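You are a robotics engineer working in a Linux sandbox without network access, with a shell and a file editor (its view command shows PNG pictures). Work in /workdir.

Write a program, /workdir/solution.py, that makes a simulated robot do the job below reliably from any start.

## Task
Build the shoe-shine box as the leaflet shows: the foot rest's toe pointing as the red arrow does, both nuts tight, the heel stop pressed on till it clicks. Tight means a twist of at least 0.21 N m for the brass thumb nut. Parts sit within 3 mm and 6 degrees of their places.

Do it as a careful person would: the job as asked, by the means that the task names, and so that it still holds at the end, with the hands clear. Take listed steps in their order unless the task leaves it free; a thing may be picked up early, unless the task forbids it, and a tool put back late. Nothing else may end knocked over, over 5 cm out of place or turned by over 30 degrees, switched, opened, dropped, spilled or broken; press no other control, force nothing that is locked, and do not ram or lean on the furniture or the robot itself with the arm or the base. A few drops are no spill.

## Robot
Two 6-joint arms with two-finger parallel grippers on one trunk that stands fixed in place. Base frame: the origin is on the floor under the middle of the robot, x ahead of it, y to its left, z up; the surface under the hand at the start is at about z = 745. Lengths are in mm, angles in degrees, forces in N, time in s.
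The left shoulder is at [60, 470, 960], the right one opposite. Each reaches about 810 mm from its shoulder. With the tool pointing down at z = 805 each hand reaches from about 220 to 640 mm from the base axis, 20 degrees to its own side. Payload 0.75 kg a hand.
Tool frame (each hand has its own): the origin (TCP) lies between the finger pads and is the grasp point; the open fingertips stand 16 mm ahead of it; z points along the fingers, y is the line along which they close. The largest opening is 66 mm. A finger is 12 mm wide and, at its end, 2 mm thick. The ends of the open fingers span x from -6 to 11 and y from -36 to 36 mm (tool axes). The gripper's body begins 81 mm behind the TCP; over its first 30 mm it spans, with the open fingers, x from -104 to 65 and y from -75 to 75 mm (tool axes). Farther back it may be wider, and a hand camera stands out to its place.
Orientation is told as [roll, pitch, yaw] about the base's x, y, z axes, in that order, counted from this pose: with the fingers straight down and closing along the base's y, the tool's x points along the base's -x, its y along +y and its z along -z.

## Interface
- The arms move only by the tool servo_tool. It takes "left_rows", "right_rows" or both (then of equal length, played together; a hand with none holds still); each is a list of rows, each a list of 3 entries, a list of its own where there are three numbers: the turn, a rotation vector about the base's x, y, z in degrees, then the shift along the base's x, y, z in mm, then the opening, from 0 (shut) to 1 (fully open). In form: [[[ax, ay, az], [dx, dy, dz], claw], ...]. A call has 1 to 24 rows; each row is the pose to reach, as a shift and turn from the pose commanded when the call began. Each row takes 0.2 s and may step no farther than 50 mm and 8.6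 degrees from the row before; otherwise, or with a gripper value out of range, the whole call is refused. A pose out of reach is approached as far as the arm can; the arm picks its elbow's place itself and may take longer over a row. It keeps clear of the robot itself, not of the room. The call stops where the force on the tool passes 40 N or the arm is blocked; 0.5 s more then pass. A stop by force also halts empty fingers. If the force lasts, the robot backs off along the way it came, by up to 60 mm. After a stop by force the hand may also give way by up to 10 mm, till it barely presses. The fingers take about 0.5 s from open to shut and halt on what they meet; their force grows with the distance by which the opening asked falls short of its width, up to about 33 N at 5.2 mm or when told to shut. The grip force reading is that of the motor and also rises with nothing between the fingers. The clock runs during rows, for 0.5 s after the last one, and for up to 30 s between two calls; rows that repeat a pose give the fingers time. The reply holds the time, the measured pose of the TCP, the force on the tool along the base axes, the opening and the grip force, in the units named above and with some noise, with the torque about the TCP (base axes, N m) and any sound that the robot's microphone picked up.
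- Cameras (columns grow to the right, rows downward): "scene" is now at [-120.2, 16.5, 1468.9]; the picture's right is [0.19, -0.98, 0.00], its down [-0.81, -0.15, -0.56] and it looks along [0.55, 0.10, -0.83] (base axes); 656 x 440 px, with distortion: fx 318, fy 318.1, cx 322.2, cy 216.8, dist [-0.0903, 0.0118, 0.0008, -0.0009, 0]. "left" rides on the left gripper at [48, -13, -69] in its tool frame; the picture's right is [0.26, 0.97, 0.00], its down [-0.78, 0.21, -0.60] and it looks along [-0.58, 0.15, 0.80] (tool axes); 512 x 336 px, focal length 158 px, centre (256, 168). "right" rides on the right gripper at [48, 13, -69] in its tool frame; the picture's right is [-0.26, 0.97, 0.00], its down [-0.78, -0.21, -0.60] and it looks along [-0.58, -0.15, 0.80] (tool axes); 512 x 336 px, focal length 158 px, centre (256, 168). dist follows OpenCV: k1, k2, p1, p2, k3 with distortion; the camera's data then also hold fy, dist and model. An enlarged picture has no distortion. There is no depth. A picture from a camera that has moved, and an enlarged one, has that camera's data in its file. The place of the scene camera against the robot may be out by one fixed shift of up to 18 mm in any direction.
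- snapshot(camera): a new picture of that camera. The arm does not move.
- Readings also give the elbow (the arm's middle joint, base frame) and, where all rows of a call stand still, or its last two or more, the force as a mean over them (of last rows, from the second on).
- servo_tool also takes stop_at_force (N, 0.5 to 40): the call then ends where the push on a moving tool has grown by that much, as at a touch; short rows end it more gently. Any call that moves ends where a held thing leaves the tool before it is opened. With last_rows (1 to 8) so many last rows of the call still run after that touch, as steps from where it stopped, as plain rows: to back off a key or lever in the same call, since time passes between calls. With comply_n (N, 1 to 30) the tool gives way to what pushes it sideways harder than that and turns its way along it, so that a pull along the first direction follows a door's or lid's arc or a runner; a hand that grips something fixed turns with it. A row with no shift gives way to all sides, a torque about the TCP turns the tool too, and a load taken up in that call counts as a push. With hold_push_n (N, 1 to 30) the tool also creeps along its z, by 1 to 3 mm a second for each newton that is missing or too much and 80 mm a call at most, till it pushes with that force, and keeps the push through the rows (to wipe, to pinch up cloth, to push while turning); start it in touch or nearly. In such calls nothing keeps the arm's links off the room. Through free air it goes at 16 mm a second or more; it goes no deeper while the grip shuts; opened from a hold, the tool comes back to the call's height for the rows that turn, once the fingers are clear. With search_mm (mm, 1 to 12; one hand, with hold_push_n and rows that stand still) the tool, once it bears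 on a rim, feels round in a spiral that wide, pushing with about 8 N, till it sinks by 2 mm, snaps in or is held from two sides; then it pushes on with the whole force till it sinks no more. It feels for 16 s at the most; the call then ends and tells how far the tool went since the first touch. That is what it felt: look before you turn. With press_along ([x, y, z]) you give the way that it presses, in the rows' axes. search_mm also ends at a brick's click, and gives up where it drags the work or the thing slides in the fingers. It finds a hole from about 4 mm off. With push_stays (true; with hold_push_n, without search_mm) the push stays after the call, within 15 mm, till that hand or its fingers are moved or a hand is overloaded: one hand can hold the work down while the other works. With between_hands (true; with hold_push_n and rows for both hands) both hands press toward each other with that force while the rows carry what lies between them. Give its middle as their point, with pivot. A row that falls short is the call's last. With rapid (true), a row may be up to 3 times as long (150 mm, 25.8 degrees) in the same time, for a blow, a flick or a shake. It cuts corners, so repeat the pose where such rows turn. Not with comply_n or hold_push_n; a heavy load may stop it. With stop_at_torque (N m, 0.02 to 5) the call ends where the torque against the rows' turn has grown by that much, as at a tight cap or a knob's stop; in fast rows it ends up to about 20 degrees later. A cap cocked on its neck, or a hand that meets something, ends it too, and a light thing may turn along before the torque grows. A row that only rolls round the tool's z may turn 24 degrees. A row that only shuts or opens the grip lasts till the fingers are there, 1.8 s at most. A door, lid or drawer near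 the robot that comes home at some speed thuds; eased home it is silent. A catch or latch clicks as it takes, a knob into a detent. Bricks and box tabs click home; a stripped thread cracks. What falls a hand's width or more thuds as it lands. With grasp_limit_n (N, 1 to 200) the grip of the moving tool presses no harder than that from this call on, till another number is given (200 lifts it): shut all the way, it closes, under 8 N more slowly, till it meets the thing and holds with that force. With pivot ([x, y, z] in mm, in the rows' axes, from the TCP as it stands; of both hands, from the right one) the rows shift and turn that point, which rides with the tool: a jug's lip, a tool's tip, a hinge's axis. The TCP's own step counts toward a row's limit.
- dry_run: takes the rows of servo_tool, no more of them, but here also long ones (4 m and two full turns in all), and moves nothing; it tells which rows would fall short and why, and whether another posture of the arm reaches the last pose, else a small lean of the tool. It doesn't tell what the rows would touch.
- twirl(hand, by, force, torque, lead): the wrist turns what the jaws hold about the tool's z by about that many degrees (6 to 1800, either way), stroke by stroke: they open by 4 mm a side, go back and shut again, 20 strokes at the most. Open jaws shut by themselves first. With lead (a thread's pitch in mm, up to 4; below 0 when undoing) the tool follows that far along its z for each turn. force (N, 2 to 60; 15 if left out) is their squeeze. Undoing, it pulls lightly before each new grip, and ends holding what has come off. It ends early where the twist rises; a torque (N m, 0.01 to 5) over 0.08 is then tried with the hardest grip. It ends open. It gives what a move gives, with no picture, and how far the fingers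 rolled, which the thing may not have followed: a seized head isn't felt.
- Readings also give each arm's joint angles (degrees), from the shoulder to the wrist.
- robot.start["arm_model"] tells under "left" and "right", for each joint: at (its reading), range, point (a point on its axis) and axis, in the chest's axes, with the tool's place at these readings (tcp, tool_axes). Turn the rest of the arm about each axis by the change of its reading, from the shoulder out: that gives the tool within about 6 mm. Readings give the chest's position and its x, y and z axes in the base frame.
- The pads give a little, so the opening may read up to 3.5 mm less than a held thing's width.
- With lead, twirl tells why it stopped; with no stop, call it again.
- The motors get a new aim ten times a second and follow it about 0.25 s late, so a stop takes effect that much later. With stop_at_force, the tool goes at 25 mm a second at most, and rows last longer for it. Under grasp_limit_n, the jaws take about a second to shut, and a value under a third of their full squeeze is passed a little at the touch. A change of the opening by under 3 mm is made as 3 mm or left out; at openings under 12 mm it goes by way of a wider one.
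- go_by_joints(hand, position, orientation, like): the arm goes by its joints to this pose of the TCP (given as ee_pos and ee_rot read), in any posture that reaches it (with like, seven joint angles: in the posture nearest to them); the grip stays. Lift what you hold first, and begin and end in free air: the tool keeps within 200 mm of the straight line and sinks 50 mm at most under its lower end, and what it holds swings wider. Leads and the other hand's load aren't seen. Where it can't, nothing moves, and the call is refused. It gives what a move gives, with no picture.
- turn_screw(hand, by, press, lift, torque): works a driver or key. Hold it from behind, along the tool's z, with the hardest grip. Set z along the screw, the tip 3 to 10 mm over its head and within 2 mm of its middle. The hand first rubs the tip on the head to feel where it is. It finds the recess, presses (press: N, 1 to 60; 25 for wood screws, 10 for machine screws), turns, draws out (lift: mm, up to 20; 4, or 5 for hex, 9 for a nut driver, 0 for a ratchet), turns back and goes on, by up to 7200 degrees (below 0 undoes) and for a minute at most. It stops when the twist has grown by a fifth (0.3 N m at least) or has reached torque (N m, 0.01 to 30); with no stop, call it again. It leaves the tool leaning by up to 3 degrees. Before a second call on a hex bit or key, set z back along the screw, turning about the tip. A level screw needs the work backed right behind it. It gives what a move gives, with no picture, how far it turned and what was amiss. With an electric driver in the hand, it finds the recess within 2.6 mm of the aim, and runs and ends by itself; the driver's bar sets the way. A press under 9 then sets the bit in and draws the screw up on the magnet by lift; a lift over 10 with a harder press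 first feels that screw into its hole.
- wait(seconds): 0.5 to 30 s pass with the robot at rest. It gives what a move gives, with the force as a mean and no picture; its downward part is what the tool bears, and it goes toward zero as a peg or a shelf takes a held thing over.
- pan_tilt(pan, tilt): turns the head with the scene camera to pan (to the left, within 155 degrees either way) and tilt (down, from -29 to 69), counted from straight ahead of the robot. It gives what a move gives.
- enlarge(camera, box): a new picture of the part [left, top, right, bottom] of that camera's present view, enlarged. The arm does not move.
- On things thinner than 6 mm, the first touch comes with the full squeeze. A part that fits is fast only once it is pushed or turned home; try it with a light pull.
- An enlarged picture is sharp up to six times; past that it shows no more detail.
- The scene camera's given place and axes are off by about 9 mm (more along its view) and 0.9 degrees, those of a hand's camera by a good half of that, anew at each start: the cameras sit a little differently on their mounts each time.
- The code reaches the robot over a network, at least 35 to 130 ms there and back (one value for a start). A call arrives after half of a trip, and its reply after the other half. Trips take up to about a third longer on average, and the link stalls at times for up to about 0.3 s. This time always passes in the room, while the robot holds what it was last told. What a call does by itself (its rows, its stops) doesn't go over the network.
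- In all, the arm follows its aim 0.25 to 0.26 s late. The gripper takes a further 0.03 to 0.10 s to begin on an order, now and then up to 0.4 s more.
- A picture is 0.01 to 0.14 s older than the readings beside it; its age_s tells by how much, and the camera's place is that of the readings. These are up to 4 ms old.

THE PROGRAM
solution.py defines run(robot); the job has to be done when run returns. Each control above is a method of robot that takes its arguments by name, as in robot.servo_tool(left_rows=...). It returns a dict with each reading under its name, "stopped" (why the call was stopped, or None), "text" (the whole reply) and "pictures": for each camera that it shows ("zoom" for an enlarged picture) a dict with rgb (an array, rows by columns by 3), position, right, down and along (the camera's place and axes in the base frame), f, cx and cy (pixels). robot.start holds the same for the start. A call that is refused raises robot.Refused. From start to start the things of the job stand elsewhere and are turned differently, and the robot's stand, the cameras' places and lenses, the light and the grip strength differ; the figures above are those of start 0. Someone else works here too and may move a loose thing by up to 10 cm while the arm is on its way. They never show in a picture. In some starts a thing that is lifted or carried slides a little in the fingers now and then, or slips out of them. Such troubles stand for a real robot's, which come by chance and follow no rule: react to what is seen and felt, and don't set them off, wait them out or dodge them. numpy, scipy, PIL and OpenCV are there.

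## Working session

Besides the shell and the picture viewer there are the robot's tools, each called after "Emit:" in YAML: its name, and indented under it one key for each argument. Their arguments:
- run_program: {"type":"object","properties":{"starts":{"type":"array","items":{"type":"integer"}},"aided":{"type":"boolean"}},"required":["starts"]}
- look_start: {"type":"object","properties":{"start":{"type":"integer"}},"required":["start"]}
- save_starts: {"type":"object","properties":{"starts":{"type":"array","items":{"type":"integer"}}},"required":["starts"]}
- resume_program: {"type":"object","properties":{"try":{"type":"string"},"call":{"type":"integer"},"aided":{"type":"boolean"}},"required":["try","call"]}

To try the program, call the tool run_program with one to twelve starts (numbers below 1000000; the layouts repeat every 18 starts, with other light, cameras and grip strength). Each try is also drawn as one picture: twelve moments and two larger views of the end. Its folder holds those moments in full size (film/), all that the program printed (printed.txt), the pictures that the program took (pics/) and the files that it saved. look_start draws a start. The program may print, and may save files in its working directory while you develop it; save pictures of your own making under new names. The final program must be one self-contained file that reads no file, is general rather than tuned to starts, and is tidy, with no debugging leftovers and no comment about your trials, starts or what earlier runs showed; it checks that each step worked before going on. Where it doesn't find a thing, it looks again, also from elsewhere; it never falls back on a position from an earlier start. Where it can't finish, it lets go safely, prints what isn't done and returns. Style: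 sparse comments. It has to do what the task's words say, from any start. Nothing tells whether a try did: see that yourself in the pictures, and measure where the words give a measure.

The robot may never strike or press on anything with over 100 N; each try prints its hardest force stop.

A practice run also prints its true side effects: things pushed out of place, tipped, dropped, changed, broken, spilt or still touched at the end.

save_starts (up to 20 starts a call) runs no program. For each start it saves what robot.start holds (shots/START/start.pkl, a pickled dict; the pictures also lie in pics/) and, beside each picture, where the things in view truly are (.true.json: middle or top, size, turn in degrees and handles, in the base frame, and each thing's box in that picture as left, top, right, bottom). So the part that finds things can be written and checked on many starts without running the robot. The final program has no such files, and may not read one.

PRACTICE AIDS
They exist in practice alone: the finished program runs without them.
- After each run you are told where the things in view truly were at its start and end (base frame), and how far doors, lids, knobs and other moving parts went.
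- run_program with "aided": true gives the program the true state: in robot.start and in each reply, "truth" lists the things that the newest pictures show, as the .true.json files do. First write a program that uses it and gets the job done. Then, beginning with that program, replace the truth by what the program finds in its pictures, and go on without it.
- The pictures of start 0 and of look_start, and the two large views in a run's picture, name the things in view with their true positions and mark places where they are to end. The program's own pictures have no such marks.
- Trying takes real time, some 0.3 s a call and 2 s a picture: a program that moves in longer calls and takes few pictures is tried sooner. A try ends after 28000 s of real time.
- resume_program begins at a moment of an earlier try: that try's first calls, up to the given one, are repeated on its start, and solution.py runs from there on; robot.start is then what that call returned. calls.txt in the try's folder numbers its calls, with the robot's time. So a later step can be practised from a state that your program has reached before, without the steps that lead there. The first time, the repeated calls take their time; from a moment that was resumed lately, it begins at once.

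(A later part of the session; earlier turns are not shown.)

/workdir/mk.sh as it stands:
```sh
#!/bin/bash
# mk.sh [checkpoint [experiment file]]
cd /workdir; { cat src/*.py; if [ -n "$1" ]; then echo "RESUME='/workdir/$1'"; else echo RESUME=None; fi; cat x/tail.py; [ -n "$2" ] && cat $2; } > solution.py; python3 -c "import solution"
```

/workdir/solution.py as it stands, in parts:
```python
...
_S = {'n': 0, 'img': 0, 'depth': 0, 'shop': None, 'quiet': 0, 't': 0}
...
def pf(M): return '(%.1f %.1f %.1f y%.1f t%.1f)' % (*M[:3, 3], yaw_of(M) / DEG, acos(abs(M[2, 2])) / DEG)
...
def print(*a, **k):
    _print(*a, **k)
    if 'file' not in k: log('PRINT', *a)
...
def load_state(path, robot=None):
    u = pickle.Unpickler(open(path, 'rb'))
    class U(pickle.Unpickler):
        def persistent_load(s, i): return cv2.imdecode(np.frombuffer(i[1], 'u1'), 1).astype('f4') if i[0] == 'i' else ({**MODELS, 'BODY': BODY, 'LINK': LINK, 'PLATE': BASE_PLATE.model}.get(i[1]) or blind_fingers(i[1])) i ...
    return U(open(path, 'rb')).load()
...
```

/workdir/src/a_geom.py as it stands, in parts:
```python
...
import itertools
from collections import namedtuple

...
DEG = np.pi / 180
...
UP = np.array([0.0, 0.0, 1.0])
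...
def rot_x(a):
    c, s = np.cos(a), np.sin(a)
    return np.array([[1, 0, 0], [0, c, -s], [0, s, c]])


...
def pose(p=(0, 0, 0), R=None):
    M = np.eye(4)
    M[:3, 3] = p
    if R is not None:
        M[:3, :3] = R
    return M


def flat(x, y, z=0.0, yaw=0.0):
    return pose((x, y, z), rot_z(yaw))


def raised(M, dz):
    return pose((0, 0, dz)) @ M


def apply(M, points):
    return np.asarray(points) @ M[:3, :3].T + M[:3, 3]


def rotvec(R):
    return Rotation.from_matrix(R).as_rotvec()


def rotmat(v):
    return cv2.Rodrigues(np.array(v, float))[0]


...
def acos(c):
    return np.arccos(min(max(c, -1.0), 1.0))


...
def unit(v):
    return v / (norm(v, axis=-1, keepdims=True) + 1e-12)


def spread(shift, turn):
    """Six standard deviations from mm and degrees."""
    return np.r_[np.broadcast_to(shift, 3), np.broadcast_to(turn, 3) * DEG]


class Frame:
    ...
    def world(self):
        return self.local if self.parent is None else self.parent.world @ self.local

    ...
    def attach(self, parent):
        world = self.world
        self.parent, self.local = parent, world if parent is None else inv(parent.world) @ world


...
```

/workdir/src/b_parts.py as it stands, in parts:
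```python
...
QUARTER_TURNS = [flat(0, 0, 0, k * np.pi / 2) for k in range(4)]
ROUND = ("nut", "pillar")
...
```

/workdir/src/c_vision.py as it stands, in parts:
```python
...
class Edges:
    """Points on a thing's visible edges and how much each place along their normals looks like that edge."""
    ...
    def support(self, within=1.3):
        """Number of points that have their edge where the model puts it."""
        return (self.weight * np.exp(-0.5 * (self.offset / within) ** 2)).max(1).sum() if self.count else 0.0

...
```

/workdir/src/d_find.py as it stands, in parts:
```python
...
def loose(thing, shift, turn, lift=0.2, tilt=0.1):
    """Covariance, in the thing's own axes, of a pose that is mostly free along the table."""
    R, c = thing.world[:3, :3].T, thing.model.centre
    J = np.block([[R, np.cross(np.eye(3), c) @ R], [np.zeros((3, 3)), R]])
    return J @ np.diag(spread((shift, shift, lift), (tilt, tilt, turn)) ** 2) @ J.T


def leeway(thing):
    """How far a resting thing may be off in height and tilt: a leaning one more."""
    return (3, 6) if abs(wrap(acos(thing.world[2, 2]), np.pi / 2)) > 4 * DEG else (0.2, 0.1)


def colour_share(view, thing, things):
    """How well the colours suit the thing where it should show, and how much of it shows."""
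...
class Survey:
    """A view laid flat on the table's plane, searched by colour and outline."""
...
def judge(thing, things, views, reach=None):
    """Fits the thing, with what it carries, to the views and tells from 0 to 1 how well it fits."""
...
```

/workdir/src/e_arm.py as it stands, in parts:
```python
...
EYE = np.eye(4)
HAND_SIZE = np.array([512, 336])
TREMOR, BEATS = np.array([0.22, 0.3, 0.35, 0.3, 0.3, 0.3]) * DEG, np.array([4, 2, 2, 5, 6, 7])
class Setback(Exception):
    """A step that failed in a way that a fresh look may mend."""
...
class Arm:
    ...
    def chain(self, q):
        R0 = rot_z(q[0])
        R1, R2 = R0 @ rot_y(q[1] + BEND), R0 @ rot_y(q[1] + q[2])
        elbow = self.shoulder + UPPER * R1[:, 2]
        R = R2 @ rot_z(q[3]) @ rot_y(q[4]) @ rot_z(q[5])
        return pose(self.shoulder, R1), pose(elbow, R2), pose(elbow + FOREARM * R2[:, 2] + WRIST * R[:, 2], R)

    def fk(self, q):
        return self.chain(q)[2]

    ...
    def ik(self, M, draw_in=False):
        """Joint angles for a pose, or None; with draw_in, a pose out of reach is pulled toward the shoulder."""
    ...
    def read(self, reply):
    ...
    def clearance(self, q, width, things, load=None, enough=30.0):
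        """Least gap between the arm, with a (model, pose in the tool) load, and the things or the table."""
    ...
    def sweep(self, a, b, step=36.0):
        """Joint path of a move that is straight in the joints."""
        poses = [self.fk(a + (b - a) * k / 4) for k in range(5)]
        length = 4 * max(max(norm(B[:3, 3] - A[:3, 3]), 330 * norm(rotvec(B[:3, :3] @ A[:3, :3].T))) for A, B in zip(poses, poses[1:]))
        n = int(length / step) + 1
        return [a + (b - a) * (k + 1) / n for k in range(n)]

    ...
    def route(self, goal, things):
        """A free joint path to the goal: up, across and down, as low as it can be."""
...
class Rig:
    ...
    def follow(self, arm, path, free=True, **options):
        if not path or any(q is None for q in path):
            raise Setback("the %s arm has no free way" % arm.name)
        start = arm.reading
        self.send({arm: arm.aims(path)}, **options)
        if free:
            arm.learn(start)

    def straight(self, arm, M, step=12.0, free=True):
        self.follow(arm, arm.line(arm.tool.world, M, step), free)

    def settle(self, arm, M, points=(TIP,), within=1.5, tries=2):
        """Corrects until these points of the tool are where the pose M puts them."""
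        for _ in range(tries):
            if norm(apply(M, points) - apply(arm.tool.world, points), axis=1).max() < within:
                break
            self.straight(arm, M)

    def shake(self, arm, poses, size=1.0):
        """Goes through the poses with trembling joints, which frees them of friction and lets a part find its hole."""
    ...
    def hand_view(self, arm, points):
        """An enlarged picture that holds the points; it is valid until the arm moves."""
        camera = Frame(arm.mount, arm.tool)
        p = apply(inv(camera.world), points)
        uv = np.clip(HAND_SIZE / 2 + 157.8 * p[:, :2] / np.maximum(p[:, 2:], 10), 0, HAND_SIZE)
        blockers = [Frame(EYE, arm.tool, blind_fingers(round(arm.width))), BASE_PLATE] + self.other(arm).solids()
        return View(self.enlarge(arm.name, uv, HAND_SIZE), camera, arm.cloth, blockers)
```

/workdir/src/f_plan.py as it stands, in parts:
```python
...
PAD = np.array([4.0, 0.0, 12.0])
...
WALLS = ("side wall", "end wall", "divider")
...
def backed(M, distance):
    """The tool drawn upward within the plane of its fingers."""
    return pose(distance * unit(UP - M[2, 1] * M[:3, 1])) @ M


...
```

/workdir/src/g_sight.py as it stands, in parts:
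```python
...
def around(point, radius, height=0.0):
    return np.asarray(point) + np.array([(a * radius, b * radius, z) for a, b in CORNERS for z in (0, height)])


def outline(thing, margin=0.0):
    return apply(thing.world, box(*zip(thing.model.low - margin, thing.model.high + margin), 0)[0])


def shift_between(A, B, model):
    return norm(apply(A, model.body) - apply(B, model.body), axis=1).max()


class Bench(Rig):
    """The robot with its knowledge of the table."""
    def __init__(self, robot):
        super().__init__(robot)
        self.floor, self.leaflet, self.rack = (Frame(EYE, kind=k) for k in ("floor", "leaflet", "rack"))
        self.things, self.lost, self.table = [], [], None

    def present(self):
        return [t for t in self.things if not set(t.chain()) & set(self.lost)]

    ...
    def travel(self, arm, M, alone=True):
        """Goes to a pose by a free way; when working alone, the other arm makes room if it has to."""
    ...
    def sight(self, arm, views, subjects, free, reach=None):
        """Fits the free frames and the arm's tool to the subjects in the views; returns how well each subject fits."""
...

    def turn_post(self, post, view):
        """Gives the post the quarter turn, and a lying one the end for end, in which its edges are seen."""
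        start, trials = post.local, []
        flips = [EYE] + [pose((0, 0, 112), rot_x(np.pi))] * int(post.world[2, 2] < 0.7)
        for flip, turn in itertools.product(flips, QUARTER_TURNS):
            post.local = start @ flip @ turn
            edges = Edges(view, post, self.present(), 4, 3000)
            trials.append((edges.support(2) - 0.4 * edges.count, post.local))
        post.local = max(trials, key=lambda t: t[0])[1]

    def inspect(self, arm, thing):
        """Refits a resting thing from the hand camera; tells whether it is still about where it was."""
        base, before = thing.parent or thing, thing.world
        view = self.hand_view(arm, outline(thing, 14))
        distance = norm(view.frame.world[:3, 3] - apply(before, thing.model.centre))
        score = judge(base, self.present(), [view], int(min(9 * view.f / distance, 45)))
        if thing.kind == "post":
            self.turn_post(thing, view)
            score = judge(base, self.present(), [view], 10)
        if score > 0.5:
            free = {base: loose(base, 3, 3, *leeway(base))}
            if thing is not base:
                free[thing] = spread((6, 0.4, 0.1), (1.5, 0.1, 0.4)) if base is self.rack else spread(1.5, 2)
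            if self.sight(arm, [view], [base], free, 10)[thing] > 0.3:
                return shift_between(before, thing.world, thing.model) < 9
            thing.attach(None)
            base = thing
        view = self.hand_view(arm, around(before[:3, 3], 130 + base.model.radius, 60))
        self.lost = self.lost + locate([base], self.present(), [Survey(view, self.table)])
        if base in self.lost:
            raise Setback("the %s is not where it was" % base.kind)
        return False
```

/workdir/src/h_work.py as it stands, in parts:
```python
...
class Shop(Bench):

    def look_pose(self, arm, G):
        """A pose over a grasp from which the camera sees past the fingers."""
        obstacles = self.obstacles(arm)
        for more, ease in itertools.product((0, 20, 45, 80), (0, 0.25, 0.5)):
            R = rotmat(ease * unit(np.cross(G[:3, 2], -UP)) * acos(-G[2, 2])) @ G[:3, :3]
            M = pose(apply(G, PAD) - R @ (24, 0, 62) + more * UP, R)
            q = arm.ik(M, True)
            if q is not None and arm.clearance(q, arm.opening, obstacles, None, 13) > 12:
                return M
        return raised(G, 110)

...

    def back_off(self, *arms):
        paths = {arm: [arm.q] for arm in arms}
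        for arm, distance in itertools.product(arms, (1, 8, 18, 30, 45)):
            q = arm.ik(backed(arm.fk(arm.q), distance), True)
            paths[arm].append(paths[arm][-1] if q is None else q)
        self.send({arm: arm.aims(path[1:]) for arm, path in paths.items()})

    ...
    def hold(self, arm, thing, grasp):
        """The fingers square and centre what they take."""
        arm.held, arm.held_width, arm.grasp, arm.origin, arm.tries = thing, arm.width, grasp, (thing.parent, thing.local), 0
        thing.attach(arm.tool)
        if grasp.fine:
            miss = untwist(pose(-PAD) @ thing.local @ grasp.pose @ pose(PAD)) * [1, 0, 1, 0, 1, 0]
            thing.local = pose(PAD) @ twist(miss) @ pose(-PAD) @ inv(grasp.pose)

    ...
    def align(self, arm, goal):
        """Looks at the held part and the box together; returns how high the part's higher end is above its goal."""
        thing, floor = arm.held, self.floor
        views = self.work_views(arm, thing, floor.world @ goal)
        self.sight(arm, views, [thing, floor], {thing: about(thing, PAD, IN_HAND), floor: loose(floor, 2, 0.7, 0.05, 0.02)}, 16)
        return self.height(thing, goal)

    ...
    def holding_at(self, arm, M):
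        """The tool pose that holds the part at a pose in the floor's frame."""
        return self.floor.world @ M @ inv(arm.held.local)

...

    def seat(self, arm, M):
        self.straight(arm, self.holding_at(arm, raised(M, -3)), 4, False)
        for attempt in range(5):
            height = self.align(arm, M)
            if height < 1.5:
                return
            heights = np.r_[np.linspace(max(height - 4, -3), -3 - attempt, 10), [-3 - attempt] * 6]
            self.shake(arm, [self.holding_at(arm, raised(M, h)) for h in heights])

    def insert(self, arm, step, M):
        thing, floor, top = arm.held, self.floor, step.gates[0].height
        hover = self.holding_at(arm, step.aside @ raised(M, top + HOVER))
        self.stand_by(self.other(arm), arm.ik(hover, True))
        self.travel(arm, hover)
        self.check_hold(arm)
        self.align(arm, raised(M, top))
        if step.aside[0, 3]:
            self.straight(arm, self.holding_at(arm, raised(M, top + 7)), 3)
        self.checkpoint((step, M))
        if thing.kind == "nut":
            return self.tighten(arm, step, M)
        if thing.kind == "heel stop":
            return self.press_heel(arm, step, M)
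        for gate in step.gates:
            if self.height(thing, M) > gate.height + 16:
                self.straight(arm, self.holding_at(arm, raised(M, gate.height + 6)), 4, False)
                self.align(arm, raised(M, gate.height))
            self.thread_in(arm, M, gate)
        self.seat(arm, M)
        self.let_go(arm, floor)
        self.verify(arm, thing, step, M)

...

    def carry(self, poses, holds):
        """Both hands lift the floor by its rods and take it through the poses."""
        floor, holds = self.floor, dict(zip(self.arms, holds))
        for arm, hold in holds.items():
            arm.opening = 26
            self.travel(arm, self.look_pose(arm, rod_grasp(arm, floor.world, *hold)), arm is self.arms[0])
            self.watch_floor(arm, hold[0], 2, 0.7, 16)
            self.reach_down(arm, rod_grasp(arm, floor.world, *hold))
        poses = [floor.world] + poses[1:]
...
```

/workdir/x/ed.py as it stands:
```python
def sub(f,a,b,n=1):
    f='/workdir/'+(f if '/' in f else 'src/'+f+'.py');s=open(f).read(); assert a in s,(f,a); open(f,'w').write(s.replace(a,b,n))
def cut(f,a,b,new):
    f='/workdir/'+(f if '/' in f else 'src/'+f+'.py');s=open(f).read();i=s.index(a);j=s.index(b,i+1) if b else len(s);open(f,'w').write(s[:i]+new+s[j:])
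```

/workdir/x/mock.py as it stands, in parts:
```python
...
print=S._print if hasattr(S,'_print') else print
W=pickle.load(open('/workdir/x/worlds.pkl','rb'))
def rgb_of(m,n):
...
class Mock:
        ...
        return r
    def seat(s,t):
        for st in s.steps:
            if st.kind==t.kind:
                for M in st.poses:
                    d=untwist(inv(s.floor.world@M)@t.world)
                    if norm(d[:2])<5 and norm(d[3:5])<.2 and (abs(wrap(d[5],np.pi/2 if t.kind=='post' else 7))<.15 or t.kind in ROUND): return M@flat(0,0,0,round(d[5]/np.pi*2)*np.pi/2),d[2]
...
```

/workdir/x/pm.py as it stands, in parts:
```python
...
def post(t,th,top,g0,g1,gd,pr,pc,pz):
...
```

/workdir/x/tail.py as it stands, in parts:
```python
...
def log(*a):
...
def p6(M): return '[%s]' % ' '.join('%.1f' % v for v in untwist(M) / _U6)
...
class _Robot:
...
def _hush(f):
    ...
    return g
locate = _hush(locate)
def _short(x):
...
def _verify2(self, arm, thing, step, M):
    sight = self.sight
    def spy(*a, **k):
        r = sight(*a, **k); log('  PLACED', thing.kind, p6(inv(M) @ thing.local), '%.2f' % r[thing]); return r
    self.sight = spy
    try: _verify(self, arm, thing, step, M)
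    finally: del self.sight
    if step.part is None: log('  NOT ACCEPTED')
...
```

```bash
cd /workdir && cat > /tmp/p2.py <<'E'
import sys; sys.path.insert(0,'/workdir/x')
from ed import *
sub('a_geom','from collections import namedtuple','from collections import Counter, namedtuple')
cut('g_sight','    def turn_post(self',None,'''    def turn_post(self, post, views):
        """Gives the post the quarter turn in which its grooves are seen."""
        start, trials = post.local, []
        for turn in QUARTER_TURNS:
            post.local = start @ turn
            edges = [Edges(view, post, self.present(), 4, 3000) for view in views]
            trials.append((sum(e.support(2) - 0.4 * e.count for e in edges), post.local))
        post.local = max(trials, key=lambda t: t[0])[1]

    def refit_post(self, post, view, reach):
        start, trials = post.local, []
        upright = [flat(0, 0, 0, a * DEG) for a in (0, 22, 45, -22)]
        for turn in upright if post.world[2, 2] > 0.7 else (EYE, pose((0, 0, 112), rot_x(np.pi))):
            post.local = start @ turn
            judge(post, self.present(), [view], reach)
            self.turn_post(post, [view])
            trials.append((judge(post, self.present(), [view], reach // 2), post.local))
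        post.local = max(trials, key=lambda t: t[0])[1]

    def inspect(self, arm, thing):
        """Refits a resting thing from the hand camera; tells whether it is still about where it was."""
        base, before, kept = thing.parent or thing, thing.world, {t: t.local for t in thing.chain()}
        view = self.hand_view(arm, outline(thing, 14))
        reach = int(min(10 * view.f / norm(view.frame.world[:3, 3] - apply(before, thing.model.centre)), 50))
        if base.kind == "post":
            self.refit_post(thing, view, reach)
        else:
            judge(base, self.present(), [view], reach)
        free = {base: loose(base, 3, 3, *leeway(base))}
        if thing is not base:
            free[thing] = spread((6, 0.4, 0.1), (1.5, 0.1, 0.4)) if base is self.rack else spread(1.5, 2)
        share = self.sight(arm, [view], [base], free, 10)[thing]
        least = 0.2 if thing.kind in WALLS else max(0.5 - 0.05 * self.looks[thing], 0.35)
        self.looks[thing] += 1
        if share > least and colour_share(view, thing, self.present())[0] > 0.45:
            return shift_between(before, thing.world, thing.model) < 9
        for frame, local in kept.items():
            frame.local = local
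        arm.bias = EYE
        arm.read(self.reply)
        if thing is base:
            view = self.hand_view(arm, around(before[:3, 3], 130 + thing.model.radius, 60))
            if not locate([thing], self.present(), [Survey(view, self.table)]):
                return False
        raise Setback("the %s is not where it was" % thing.kind)
''')
sub('g_sight','self.things, self.lost, self.table = [], [], None','self.things, self.lost, self.table, self.looks = [], [], None, Counter()')
cut('h_work','    def look_pose','    def back_off','''    def look_pose(self, arm, G, thing=None):
        """A pose over a grasp from which the camera sees past the fingers, and all of a small thing."""
        obstacles, aim, points = self.obstacles(arm), apply(G, PAD), apply(G, PAD)[None]
        if thing and thing.model.radius < 65:
            aim, points = apply(thing.world, thing.model.centre), outline(thing)
        farther = 30 * (self.looks[thing] // 2 % 3)
        for back, more in sorted(itertools.product((0, 30, 65), (0, 20, 45, 80)), key=sum):
            for ease in (0, 0.25, 0.5):
                R = rotmat(ease * unit(np.cross(G[:3, 2], -UP)) * acos(-G[2, 2])) @ G[:3, :3]
                M = pose(aim - R @ (24, 0, 62 + back + farther) + more * UP, R)
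                q = arm.ik(M, True)
                if q is not None:
                    p = apply(inv(arm.fk(q) @ arm.mount), points)
                    if (HAND_FOCUS * abs(p[:, :2]) < p[:, 2:] * HAND_SIZE / 2).all() and arm.clearance(q, arm.opening, obstacles, None, 13) > 12:
                        return M
        return raised(G, 110)

    def approach(self, arm, thing, grasp):
        """Brings the open fingers over the thing; False if a close look shows that it lies otherwise."""
        arm.opening = grasp.opening
        self.travel(arm, self.look_pose(arm, thing.world @ grasp.pose, thing))
        return self.inspect(arm, thing)

    def reach_down(self, arm, G):
        above = [arm.ik(backed(G, d) @ inv(arm.bias), True) for d in (45, 30, 16)]
        way = above[0] is not None and (arm.route(above[0], self.obstacles(arm)) or arm.sweep(arm.q, above[0], 20))
        self.follow(arm, way and way + above[1:])
        self.settle(arm, backed(G, 16), within=2.5)
        self.straight(arm, G, 6)
        self.settle(arm, G, within=2)

''')
sub('e_arm','HAND_SIZE = np.array([512, 336])','HAND_SIZE, HAND_FOCUS = np.array([512, 336]), 157.8')
sub('e_arm','HAND_SIZE / 2 + 157.8 *','HAND_SIZE / 2 + HAND_FOCUS *')
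sub('h_work','''        thing.attach(arm.tool)
''','''        thing.attach(arm.tool)
        self.looks[thing] = 0
''')
cut('h_work','        if thing.kind == "post":\n            self.turn_post','    def carry','''        for again in range(1 + (thing.kind == "post")):
            if again:
                self.turn_post(thing, views)
            shares = self.sight(arm, views, [floor], {thing: spread(2.5, 2.5), floor: loose(floor, 2, 0.7, 0.05, 0.02)}, 16)
        miss = inv(M) @ thing.local
        turn = acos(miss[2, 2]) if thing.kind in ROUND else norm(rotvec(miss[:3, :3]))
        if shares[thing] > 0.25 and norm(apply(miss, thing.model.centre) - thing.model.centre) < 2.7 and turn < 5.5 * DEG:
            step.part, thing.local = thing, M

''')
cut('h_work','    def seat(','    def insert(','''    def seat(self, arm, M):
        self.straight(arm, self.holding_at(arm, raised(M, -3)), 4, False)
        height = self.align(arm, M)
        for deeper in (3, 5, 6):
            if height < 1.8:
                break
            heights = np.r_[np.linspace(max(height - 4, -3), -deeper, 10), [-deeper] * 6]
            self.shake(arm, [self.holding_at(arm, raised(M, h)) for h in heights])
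            before, height = height, self.align(arm, M)
            if height > before - 0.3:
                break

''')
sub('x/tail.py',"    sight = self.sight\n    def spy(*a, **k):\n        r = sight(*a, **k); log('  PLACED', thing.kind, p6(inv(M) @ thing.local), '%.2f' % r[thing]); return r",
"    sight = self.sight\n    def spy(*a, **k):\n        r = sight(*a, **k); C = pose(thing.model.centre); log('  PLACED', thing.kind, p6(inv(M @ C) @ thing.local @ C), '%.2f' % r[thing]); return r")
sub('x/tail.py',"locate = _hush(locate)","locate = _hush(locate); Bench.refit_post = _hush(Bench.refit_post)")
E
python3 /tmp/p2.py; ./mk.sh; sed -n 1,200p x/mock.py | cut -c1-200
```

```text
"""mock.py layout [slip:N:height] [move:N] : kinematic stand-in, only to smoke-test the program's logic"""
import sys,os,pickle,time,shutil;sys.path.insert(0,'/workdir')
import solution as S
from solution import *
print=S._print if hasattr(S,'_print') else print
W=pickle.load(open('/workdir/x/worlds.pkl','rb'))
def rgb_of(m,n):
    h0,h1,b=TONE_MEAN[m]+[-.25,-.1,0];b+=.45*(abs(n[2])-.7)+.16*n[0]+.09*n[1];g=b-(h0+h1)/3;return np.clip(np.exp([g+h0,g,g+h1])-6,0,255)
def render(C,f,cx,cy,w,h,solids):
    im=np.zeros((h*2,w*2,3),'u1');im[:]=(60,55,50);Z=np.zeros((h*2,w*2),'f4');f,cx,cy=2*f,2*cx-.5,2*cy-.5;Ci=inv(C)
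    for model,M in solids:
        P=Ci@M;c=apply(P,model.centre)
        if c[2]+model.radius<5 or model.radius<400 and c[2]>model.radius and (abs(f*c[0]/c[2]+cx-w)-w>2*f*model.radius/(c[2]-model.radius)): continue
        if not hasattr(model,'polys'):
            model.polys=[]
            for pl,k in zip(model.planes,model.owner):
                p=model.solids[k];p=p[abs(p@pl[:3]+pl[3])<.03]
                if len(p)>2: d=p-p.mean(0);u=unit(d[0]);model.polys.append((p[np.argsort(np.arctan2(d@np.cross(pl[:3],u),d@u))],pl[:3],model.material[k]))
        for p,n,m in model.polys:
            p=apply(P,p);nc=P[:3,:3]@n;d=nc@p[0]
            if d>=0 or p[:,2].max()<8: continue
            if p[:,2].min()<8:
                o=[]
                for a,b in zip(p,np.roll(p,-1,0)):
                    if a[2]>=8:o.append(a)
                    if (a[2]-8)*(b[2]-8)<0:o.append(a+(b-a)*(8-a[2])/(b[2]-a[2]))
                p=np.array(o)
            uv=f*p[:,:2]/p[:,2:]+[cx,cy];lo=np.maximum(np.floor(uv.min(0)),0).astype(int);hi=np.minimum(np.ceil(uv.max(0))+1,[2*w,2*h]).astype(int)
            if (hi<=lo).any(): continue
            k=np.zeros((hi-lo)[::-1],'u1');cv2.fillPoly(k,[np.clip((uv-lo)*16,-2**27,2**27).round().astype('i4')],1,8,4)
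            z=((nc[0]*(np.arange(lo[0],hi[0])-cx)/f/d).astype('f4')[None]+((nc[1]*(np.arange(lo[1],hi[1])-cy)/f+nc[2])/d).astype('f4')[:,None])
            R=np.s_[lo[1]:hi[1],lo[0]:hi[0]];k=(k>0)&(z>Z[R]);Z[R][k]=z[k];im[R][k]=rgb_of(RED if m==STEEL and len(p)==3 else m,M[:3,:3]@n)
    return cv2.resize(im,(w,h),interpolation=cv2.INTER_AREA)
class Mock:
    class Refused(Exception): pass
    def __init__(s,k,opts):
        s.T=[Frame(M,kind=kk) for kk,M in W[k][0]];s.rack,s.floor=[[t for t in s.T if t.kind==kk][0] for kk in('rack','floor')];s.T+=[Frame(flat(x,0,6,np.pi/2),s.rack,kind=kk) for x,kk in RACK_SLOTS]
        s.table=Model(slab(W[k][1],700,745,CLOTH),step=50);s.arms={n:Arm(n) for n in('left','right')};s.t=0;s.opts=opts;s.picks=0;s.steps=[x for g in leaflet_steps() for x in g];s.n=0
        for a in s.arms.values(): a.reading=a.ik(pose((350,170*a.side,1030),DOWN));a.cmd=a.fk(a.reading);a.width=66;a.tool.local=a.cmd;a.rod=None
        s.head=pose((-120,0,1469),rot_y(48*DEG)@np.array([[0,0,1],[-1,0,0],[0,-1,0.]]));s.start=s.reply()
    def reply(s,stopped=None,**k):
        r=dict(time=s.t,stopped=stopped,text=k.pop('text',''),pictures=k)
        for n,a in s.arms.items():
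            M=a.fk(a.reading);r.update({n+'_joint angles':np.insert(a.reading/DEG*([-1,1,1,-1,1,-1] if a.side>0 else 1),2,0),n+'_ee_pos':M[:3,3],n+'_ee_rot':Rotation.from_matrix(M[:3,:3]@DOWN).as_eule
        return r
    def seat(s,t):
        for st in s.steps:
            if st.kind==t.kind:
                for M in st.poses:
                    d=untwist(inv(s.floor.world@M)@t.world)
                    if norm(d[:2])<5 and norm(d[3:5])<.2 and (abs(wrap(d[5],np.pi/2 if t.kind=='post' else 7))<.15 or t.kind in ROUND): return M@flat(0,0,0,round(d[5]/np.pi*2)*np.pi/2),d[2]
    def drop(s,a):
        t=a.held;a.held=None;st=s.seat(t);t.attach(None)
        if st: t.parent,t.local=s.floor,st[0];return
        if t.kind in WALLS:
            L=inv(s.rack.world)@t.world
            if abs(L[1,3])<30 and L[2,3]<60: t.parent,t.local=s.rack,flat(round(L[0,3]/47)*47,L[1,3],6,np.pi/2);return
            t.local=t.local@pose(R=rot_x(np.pi/2))
        if t.kind=='post' and t.world[2,3]>790: t.local=t.local@pose(R=rot_x(np.pi/2))
        c=apply(t.world,t.model.centre);t.local=rest_on(t.kind,levelled(t.world[:3,:3]),*c[:2],ground_at(*c[:2],s.T))
    def fingers(s,a,w):
        if w>a.width+.1:
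            if a.held: s.drop(a)
            a.rod=None;a.width=w
        elif not a.held and a.rod is None and w<a.width-.1:
            M=a.tool.world;best=(w,None)
            for t in s.T:
                P=inv(t.world)@M
                for pad in([4,0,12],[1,0,8],[7,0,14]):
                    d=[t.model.cast(apply(P,np.array(pad)+[0,e*(a.width/2+1.5),0]),-e*P[None,:3,1])[0][0] for e in SIGNS]
                    if max(d)<a.width+3 and a.width+3-sum(d)-1>best[0]: best=(a.width+3-sum(d)-1,t)
            a.width,t=best
            if t is s.floor: a.rod=inv(t.world)@M
            elif t: t.attach(a.tool);a.held=t;s.picks+=1;a.z0=t.world[2,3];a.rest=t.world
    def go(s,a,M):
        q=a.ik(M,True)
        if q is None: print('mock: out of reach');return
        q=q+a.sag(q);b=a.band(q);a.reading=np.clip(a.reading,q-b,q+b);a.tool.local=a.fk(a.reading);t=a.held
        if t:
            st=s.seat(t);low=st[1] if st else apply(t.world,t.model.corners)[:,2].min()-745
            if low<0: a.reading=a.ik(raised(a.tool.local,-low),True);a.tool.local=a.fk(a.reading)
    def servo_tool(s,left_rows=None,right_rows=None,**k):
        rows={n:r for n,r in(('left',left_rows),('right',right_rows)) if r};A={n:s.arms[n].cmd for n in rows};n_=len(next(iter(rows.values())));assert 0<n_<25 and all(len(r)==n_ for r in rows.values()
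        for i in range(n_):
            s.t+=.2
            for n,r in rows.items():
                a=s.arms[n];v,d,c=r[i];M=pose(A[n][:3,3]+d,rotmat(np.array(v)*DEG)@A[n][:3,:3]);assert norm(M[:3,3]-a.cmd[:3,3])<50 and norm(rotvec(M[:3,:3]@a.cmd[:3,:3].T))<8.6*DEG and 0<=c<=1
                a.cmd=M;s.go(a,M);s.fingers(a,66*c)
                for o in list(s.opts):
                    if o[0]=='slip' and a.held and s.picks==int(o[1]) and a.held.world[2,3]-a.z0>float(o[2]):
                        s.opts.remove(o);print('mock: slip',a.held.kind);s.drop(a);a.width=0
                        for x in rows: s.arms[x].cmd=s.arms[x].tool.world
                        return s.reply('stopped in row %d (%s hand): the held thing left the tool; the commanded pose is now the measured one'%(i,n))
                    if o[0]=='move' and not a.held and s.picks==int(o[1]) and a.width>15:
                        for t in s.T:
                            if t.parent is None and t.kind not in('rack','leaflet') and o in s.opts and (t.kind=='floor')==(len(o)>4) and norm(t.world[:3,3]-M[:3,3])<(250 if len(o)>4 else 150): s.opts
            L,R=s.arms.values()
            if L.rod is not None and R.rod is not None:
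                p=[apply(a.tool.world,PAD) for a in(L,R)];q=[apply(a.rod,PAD) for a in(L,R)];yaw=np.arctan2(*(p[0]-p[1])[1::-1])-np.arctan2(*(q[0]-q[1])[1::-1]);c=(p[0]+p[1])/2-rot_z(yaw)@(q[0]+q[1])/
        return s.reply()
    def go_by_joints(s,hand,position,orientation,like):
        a=s.arms[hand];a.cmd=pose(position,Rotation.from_euler('xyz',orientation,degrees=True).as_matrix()@DOWN);s.go(a,a.cmd);return s.reply()
    def twirl(s,hand,by,force=15,torque=None,lead=0):
        a=s.arms[hand];s.fingers(a,0);s.go(a,raised(a.cmd,-12));s.fingers(a,a.width+8);a.cmd=a.tool.world;return s.reply(text=os.environ.get('TWIRL','twirl'))
    def wait(s,seconds): return s.reply()
    def pan_tilt(s,pan,tilt): return s.reply()
    def snapshot(s,camera): C=s.head;return s.reply(scene=dict(rgb=np.zeros((440,656,3),'u1'),position=C[:3,3],right=C[:3,0],down=C[:3,1],along=C[:3,2],f=318,cx=328,cy=220,dist=[0]*5))
    def enlarge(s,camera,box):
        C,f,w,h=(s.head,318,656,440) if camera=='scene' else (s.arms[camera].tool.world@s.arms[camera].mount,157.8,512,336)
        assert 0<=box[0]<box[2]<=w and 0<=box[1]<box[3]<=h
        z=min(w/(box[2]-box[0]),h/(box[3]-box[1]));cx,cy=(w/2-box[0])*z,(h/2-box[1])*z
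        solids=[(s.table,EYE),(BASE_PLATE.model,EYE)]+[(t.model,t.world) for t in s.T]+[x for n,a in s.arms.items() for x in a.shape(a.reading,a.width)[:1 if n==camera else 4]]
        return s.reply(zoom=dict(rgb=render(C,f*z,cx,cy,w,h,solids),f=f*z,cx=cx,cy=cy))
k=int(sys.argv[1]);d='/tmp/mock%d'%k;shutil.rmtree(d,True);os.makedirs(d);os.chdir(d);S.DUMP=False;m=Mock(k,[o.split(':') for o in sys.argv[2:]]);t0=time.time();S.run(m)
print('mock',k,'in box:',sum(t.parent is m.floor for t in m.T),'%.0fs'%(time.time()-t0))
```

```bash
cd /workdir && export OMP_NUM_THREADS=1 OPENBLAS_NUM_THREADS=1; cat > t33.py <<'E'
from solution import *
import solution as S, glob, time
S._S['quiet']=1
class B(Bench):
    def __init__(s,things): s.things,s.lost=things,[]
for run in ('017_start14','017_start2','017_start4','017_start0'):
  for f in sorted(glob.glob('runs/%s/dump/*.pkl'%run)):
    pairs,free,things,reach=load_state(f)
    if len(pairs)==1 and pairs[0][1].kind=='post' and pairs[0][1].parent is None:
        v,t=pairs[0]; b=B(things); s0=Edges(v,t,things,4).share(); p0=pf(t.world); t0=time.time()
        r=int(min(10 * v.f / norm(v.frame.world[:3, 3] - apply(t.world, t.model.centre)), 50))
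        b.refit_post(t,v,r)
        print(f[5:],p0,'%.2f'%s0,'->',pf(t.world),'%.2f'%Edges(v,t,things,4).share(),'%.2f'%colour_share(v,t,things)[0],'%.1fs'%(time.time()-t0))
E
python3 t33.py
```

```text
017_start14/dump/062.pkl (459.0 181.8 781.5 y141.0 t74.3) 0.60 -> (509.8 265.5 753.8 y-23.6 t74.0) 0.78 0.99 0.5s
017_start14/dump/083.pkl (510.2 265.1 756.2 y66.9 t76.6) 0.59 -> (510.2 265.1 756.2 y66.8 t76.7) 0.59 0.98 0.7s
017_start14/dump/086.pkl (510.1 265.0 756.2 y66.9 t76.7) 0.68 -> (510.1 265.1 756.2 y66.9 t76.7) 0.68 0.98 1.3s
017_start14/dump/095.pkl (524.4 574.7 744.1 y-90.4 t0.0) 0.66 -> (524.4 574.8 743.6 y-90.4 t0.1) 0.69 0.93 1.1s
017_start14/dump/115.pkl (579.5 460.7 749.8 y-9.5 t0.1) 0.61 -> (579.5 460.8 748.9 y-9.4 t0.0) 0.67 0.95 1.5s
017_start14/dump/135.pkl (757.5 300.5 744.4 y-119.6 t0.1) 0.40 -> (758.0 299.9 743.0 y-118.1 t0.2) 0.44 0.90 1.7s
017_start14/dump/138.pkl (760.4 298.9 744.4 y153.3 t0.1) 0.49 -> (760.2 299.0 744.7 y152.8 t0.1) 0.50 0.93 1.7s
017_start14/dump/141.pkl (757.8 300.0 743.2 y-117.6 t0.2) 0.49 -> (758.3 299.3 742.0 y-117.9 t0.2) 0.62 0.92 1.9s
017_start14/dump/144.pkl (758.2 299.7 741.9 y-117.5 t0.2) 0.56 -> (758.5 299.4 741.2 y-117.6 t0.1) 0.69 0.93 2.1s
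017_start14/dump/149.pkl (524.4 149.9 744.0 y150.2 t0.1) 0.63 -> (524.5 150.1 743.3 y150.3 t0.2) 0.68 0.94 1.0s
017_start14/dump/175.pkl (780.9 242.4 745.2 y72.2 t0.1) 0.30 -> (784.5 241.1 744.6 y-51.8 t0.1) 0.45 0.89 1.5s
017_start14/dump/178.pkl (778.3 244.2 745.1 y71.5 t0.1) 0.33 -> (786.1 241.8 744.5 y128.1 t0.2) 0.51 0.88 1.2s
017_start2/dump/050.pkl (617.8 558.8 744.5 y139.9 t0.1) 0.71 -> (617.7 558.9 744.2 y139.9 t0.2) 0.73 0.96 0.6s
017_start2/dump/053.pkl (618.0 559.1 743.9 y139.7 t0.2) 0.70 -> (617.8 559.2 743.5 y139.7 t0.3) 0.72 0.94 0.6s
017_start2/dump/073.pkl (628.1 197.7 744.2 y-176.6 t0.0) 0.75 -> (628.3 197.8 743.5 y-176.5 t0.1) 0.80 0.91 1.0s
017_start2/dump/076.pkl (628.4 197.3 743.7 y-176.7 t0.1) 0.69 -> (628.4 197.3 743.4 y-176.7 t0.1) 0.70 0.90 1.0s
017_start2/dump/099.pkl (717.1 330.5 744.7 y-56.1 t0.1) 0.65 -> (717.6 330.6 744.1 y-56.9 t0.2) 0.74 0.87 1.4s
017_start2/dump/102.pkl (717.3 330.2 743.8 y-55.9 t0.1) 0.73 -> (717.4 330.0 743.4 y-56.0 t0.2) 0.75 0.88 1.4s
017_start2/dump/107.pkl (601.5 552.2 744.4 y-89.7 t0.0) 0.64 -> (601.5 552.2 744.0 y-89.6 t0.1) 0.66 0.89 0.9s
017_start2/dump/138.pkl (812.3 336.2 744.4 y-28.3 t0.2) 0.67 -> (812.6 336.2 743.9 y-28.5 t0.3) 0.71 0.87 1.5s
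017_start2/dump/141.pkl (813.1 336.4 743.7 y-29.2 t0.3) 0.74 -> (813.2 336.4 743.2 y-29.3 t0.4) 0.77 0.94 1.7s
017_start2/dump/148.pkl (651.3 557.8 744.0 y-75.8 t0.1) 0.69 -> (651.4 557.9 743.4 y-75.7 t0.2) 0.75 0.90 0.7s
017_start4/dump/050.pkl (614.8 495.3 750.9 y-145.9 t0.0) 0.66 -> (614.8 495.3 750.9 y-145.9 t0.1) 0.67 0.93 1.0s
017_start4/dump/053.pkl (614.1 495.4 750.9 y-145.3 t0.1) 0.59 -> (614.0 495.3 750.8 y-145.4 t0.2) 0.60 0.92 0.8s
017_start4/dump/140.pkl (323.9 325.7 744.6 y99.0 t0.2) 0.71 -> (324.0 325.8 744.3 y99.0 t0.2) 0.70 0.93 0.8s
017_start4/dump/143.pkl (323.7 325.9 744.6 y98.9 t0.2) 0.61 -> (323.6 325.8 744.6 y98.9 t0.2) 0.61 0.89 0.7s
017_start4/dump/160.pkl (631.3 270.4 744.5 y132.9 t0.1) 0.80 -> (631.4 270.4 744.2 y133.0 t0.1) 0.82 0.93 0.9s
017_start4/dump/163.pkl (630.7 270.6 744.3 y132.8 t0.2) 0.67 -> (630.6 270.6 744.2 y132.8 t0.2) 0.67 0.95 0.9s
017_start4/dump/190.pkl (797.5 443.1 744.5 y142.1 t0.1) 0.68 -> (797.8 443.2 744.2 y142.0 t0.1) 0.69 0.95 1.4s
017_start4/dump/193.pkl (797.9 442.2 744.0 y141.8 t0.1) 0.66 -> (798.1 442.3 743.8 y141.6 t0.1) 0.68 0.94 1.2s
017_start4/dump/200.pkl (575.3 626.4 744.8 y60.0 t0.0) 0.63 -> (575.3 626.5 744.7 y60.1 t0.1) 0.63 0.92 0.9s
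017_start0/dump/046.pkl (425.1 204.8 744.5 y-22.6 t0.1) 0.62 -> (425.2 204.8 744.2 y-22.6 t0.1) 0.62 0.93 1.3s
017_start0/dump/049.pkl (424.9 204.5 744.2 y-22.7 t0.1) 0.58 -> (424.9 204.5 744.0 y-22.7 t0.1) 0.58 0.92 1.0s
017_start0/dump/062.pkl (299.1 349.2 744.9 y-30.1 t0.1) 0.66 -> (299.0 349.3 744.9 y-30.1 t0.1) 0.65 0.94 0.7s
017_start0/dump/083.pkl (530.5 477.1 746.1 y7.8 t0.4) 0.54 -> (530.3 477.0 747.3 y7.6 t0.4) 0.64 0.98 0.9s
017_start0/dump/101.pkl (634.0 197.4 744.0 y-123.7 t0.1) 0.60 -> (634.3 197.3 743.3 y-123.5 t0.0) 0.65 0.90 0.7s
017_start0/dump/104.pkl (634.7 198.1 743.4 y-122.9 t0.2) 0.71 -> (634.9 198.0 743.0 y-122.9 t0.2) 0.74 0.90 0.7s
017_start0/dump/124.pkl (732.8 451.2 744.5 y-159.1 t0.1) 0.59 -> (733.1 451.4 744.0 y-159.0 t0.2) 0.62 0.89 0.6s
017_start0/dump/127.pkl (732.4 451.2 743.6 y-158.1 t0.3) 0.70 -> (732.6 451.5 743.2 y-157.9 t0.3) 0.76 0.93 0.7s
```

```bash
cd /workdir && export OMP_NUM_THREADS=1 OPENBLAS_NUM_THREADS=1; python3 - <<'E'
import sys; sys.path.insert(0,'/workdir/x')
from ed import *
sub('d_find','else (0.2, 0.1)','else (0.5, 0.1)')
E
./mk.sh; (timeout 500 python3 x/mock.py 0 2>&1 | tail -8) & (timeout 500 python3 x/mock.py 14 2>&1 | tail -8); wait
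```

```text
twirl
twirl
twirl
twirl
placed 18 of 18
mock 0 in box: 18 387s
twirl
twirl
twirl
twirl
placed 18 of 18
mock 14 in box: 18 390s
```

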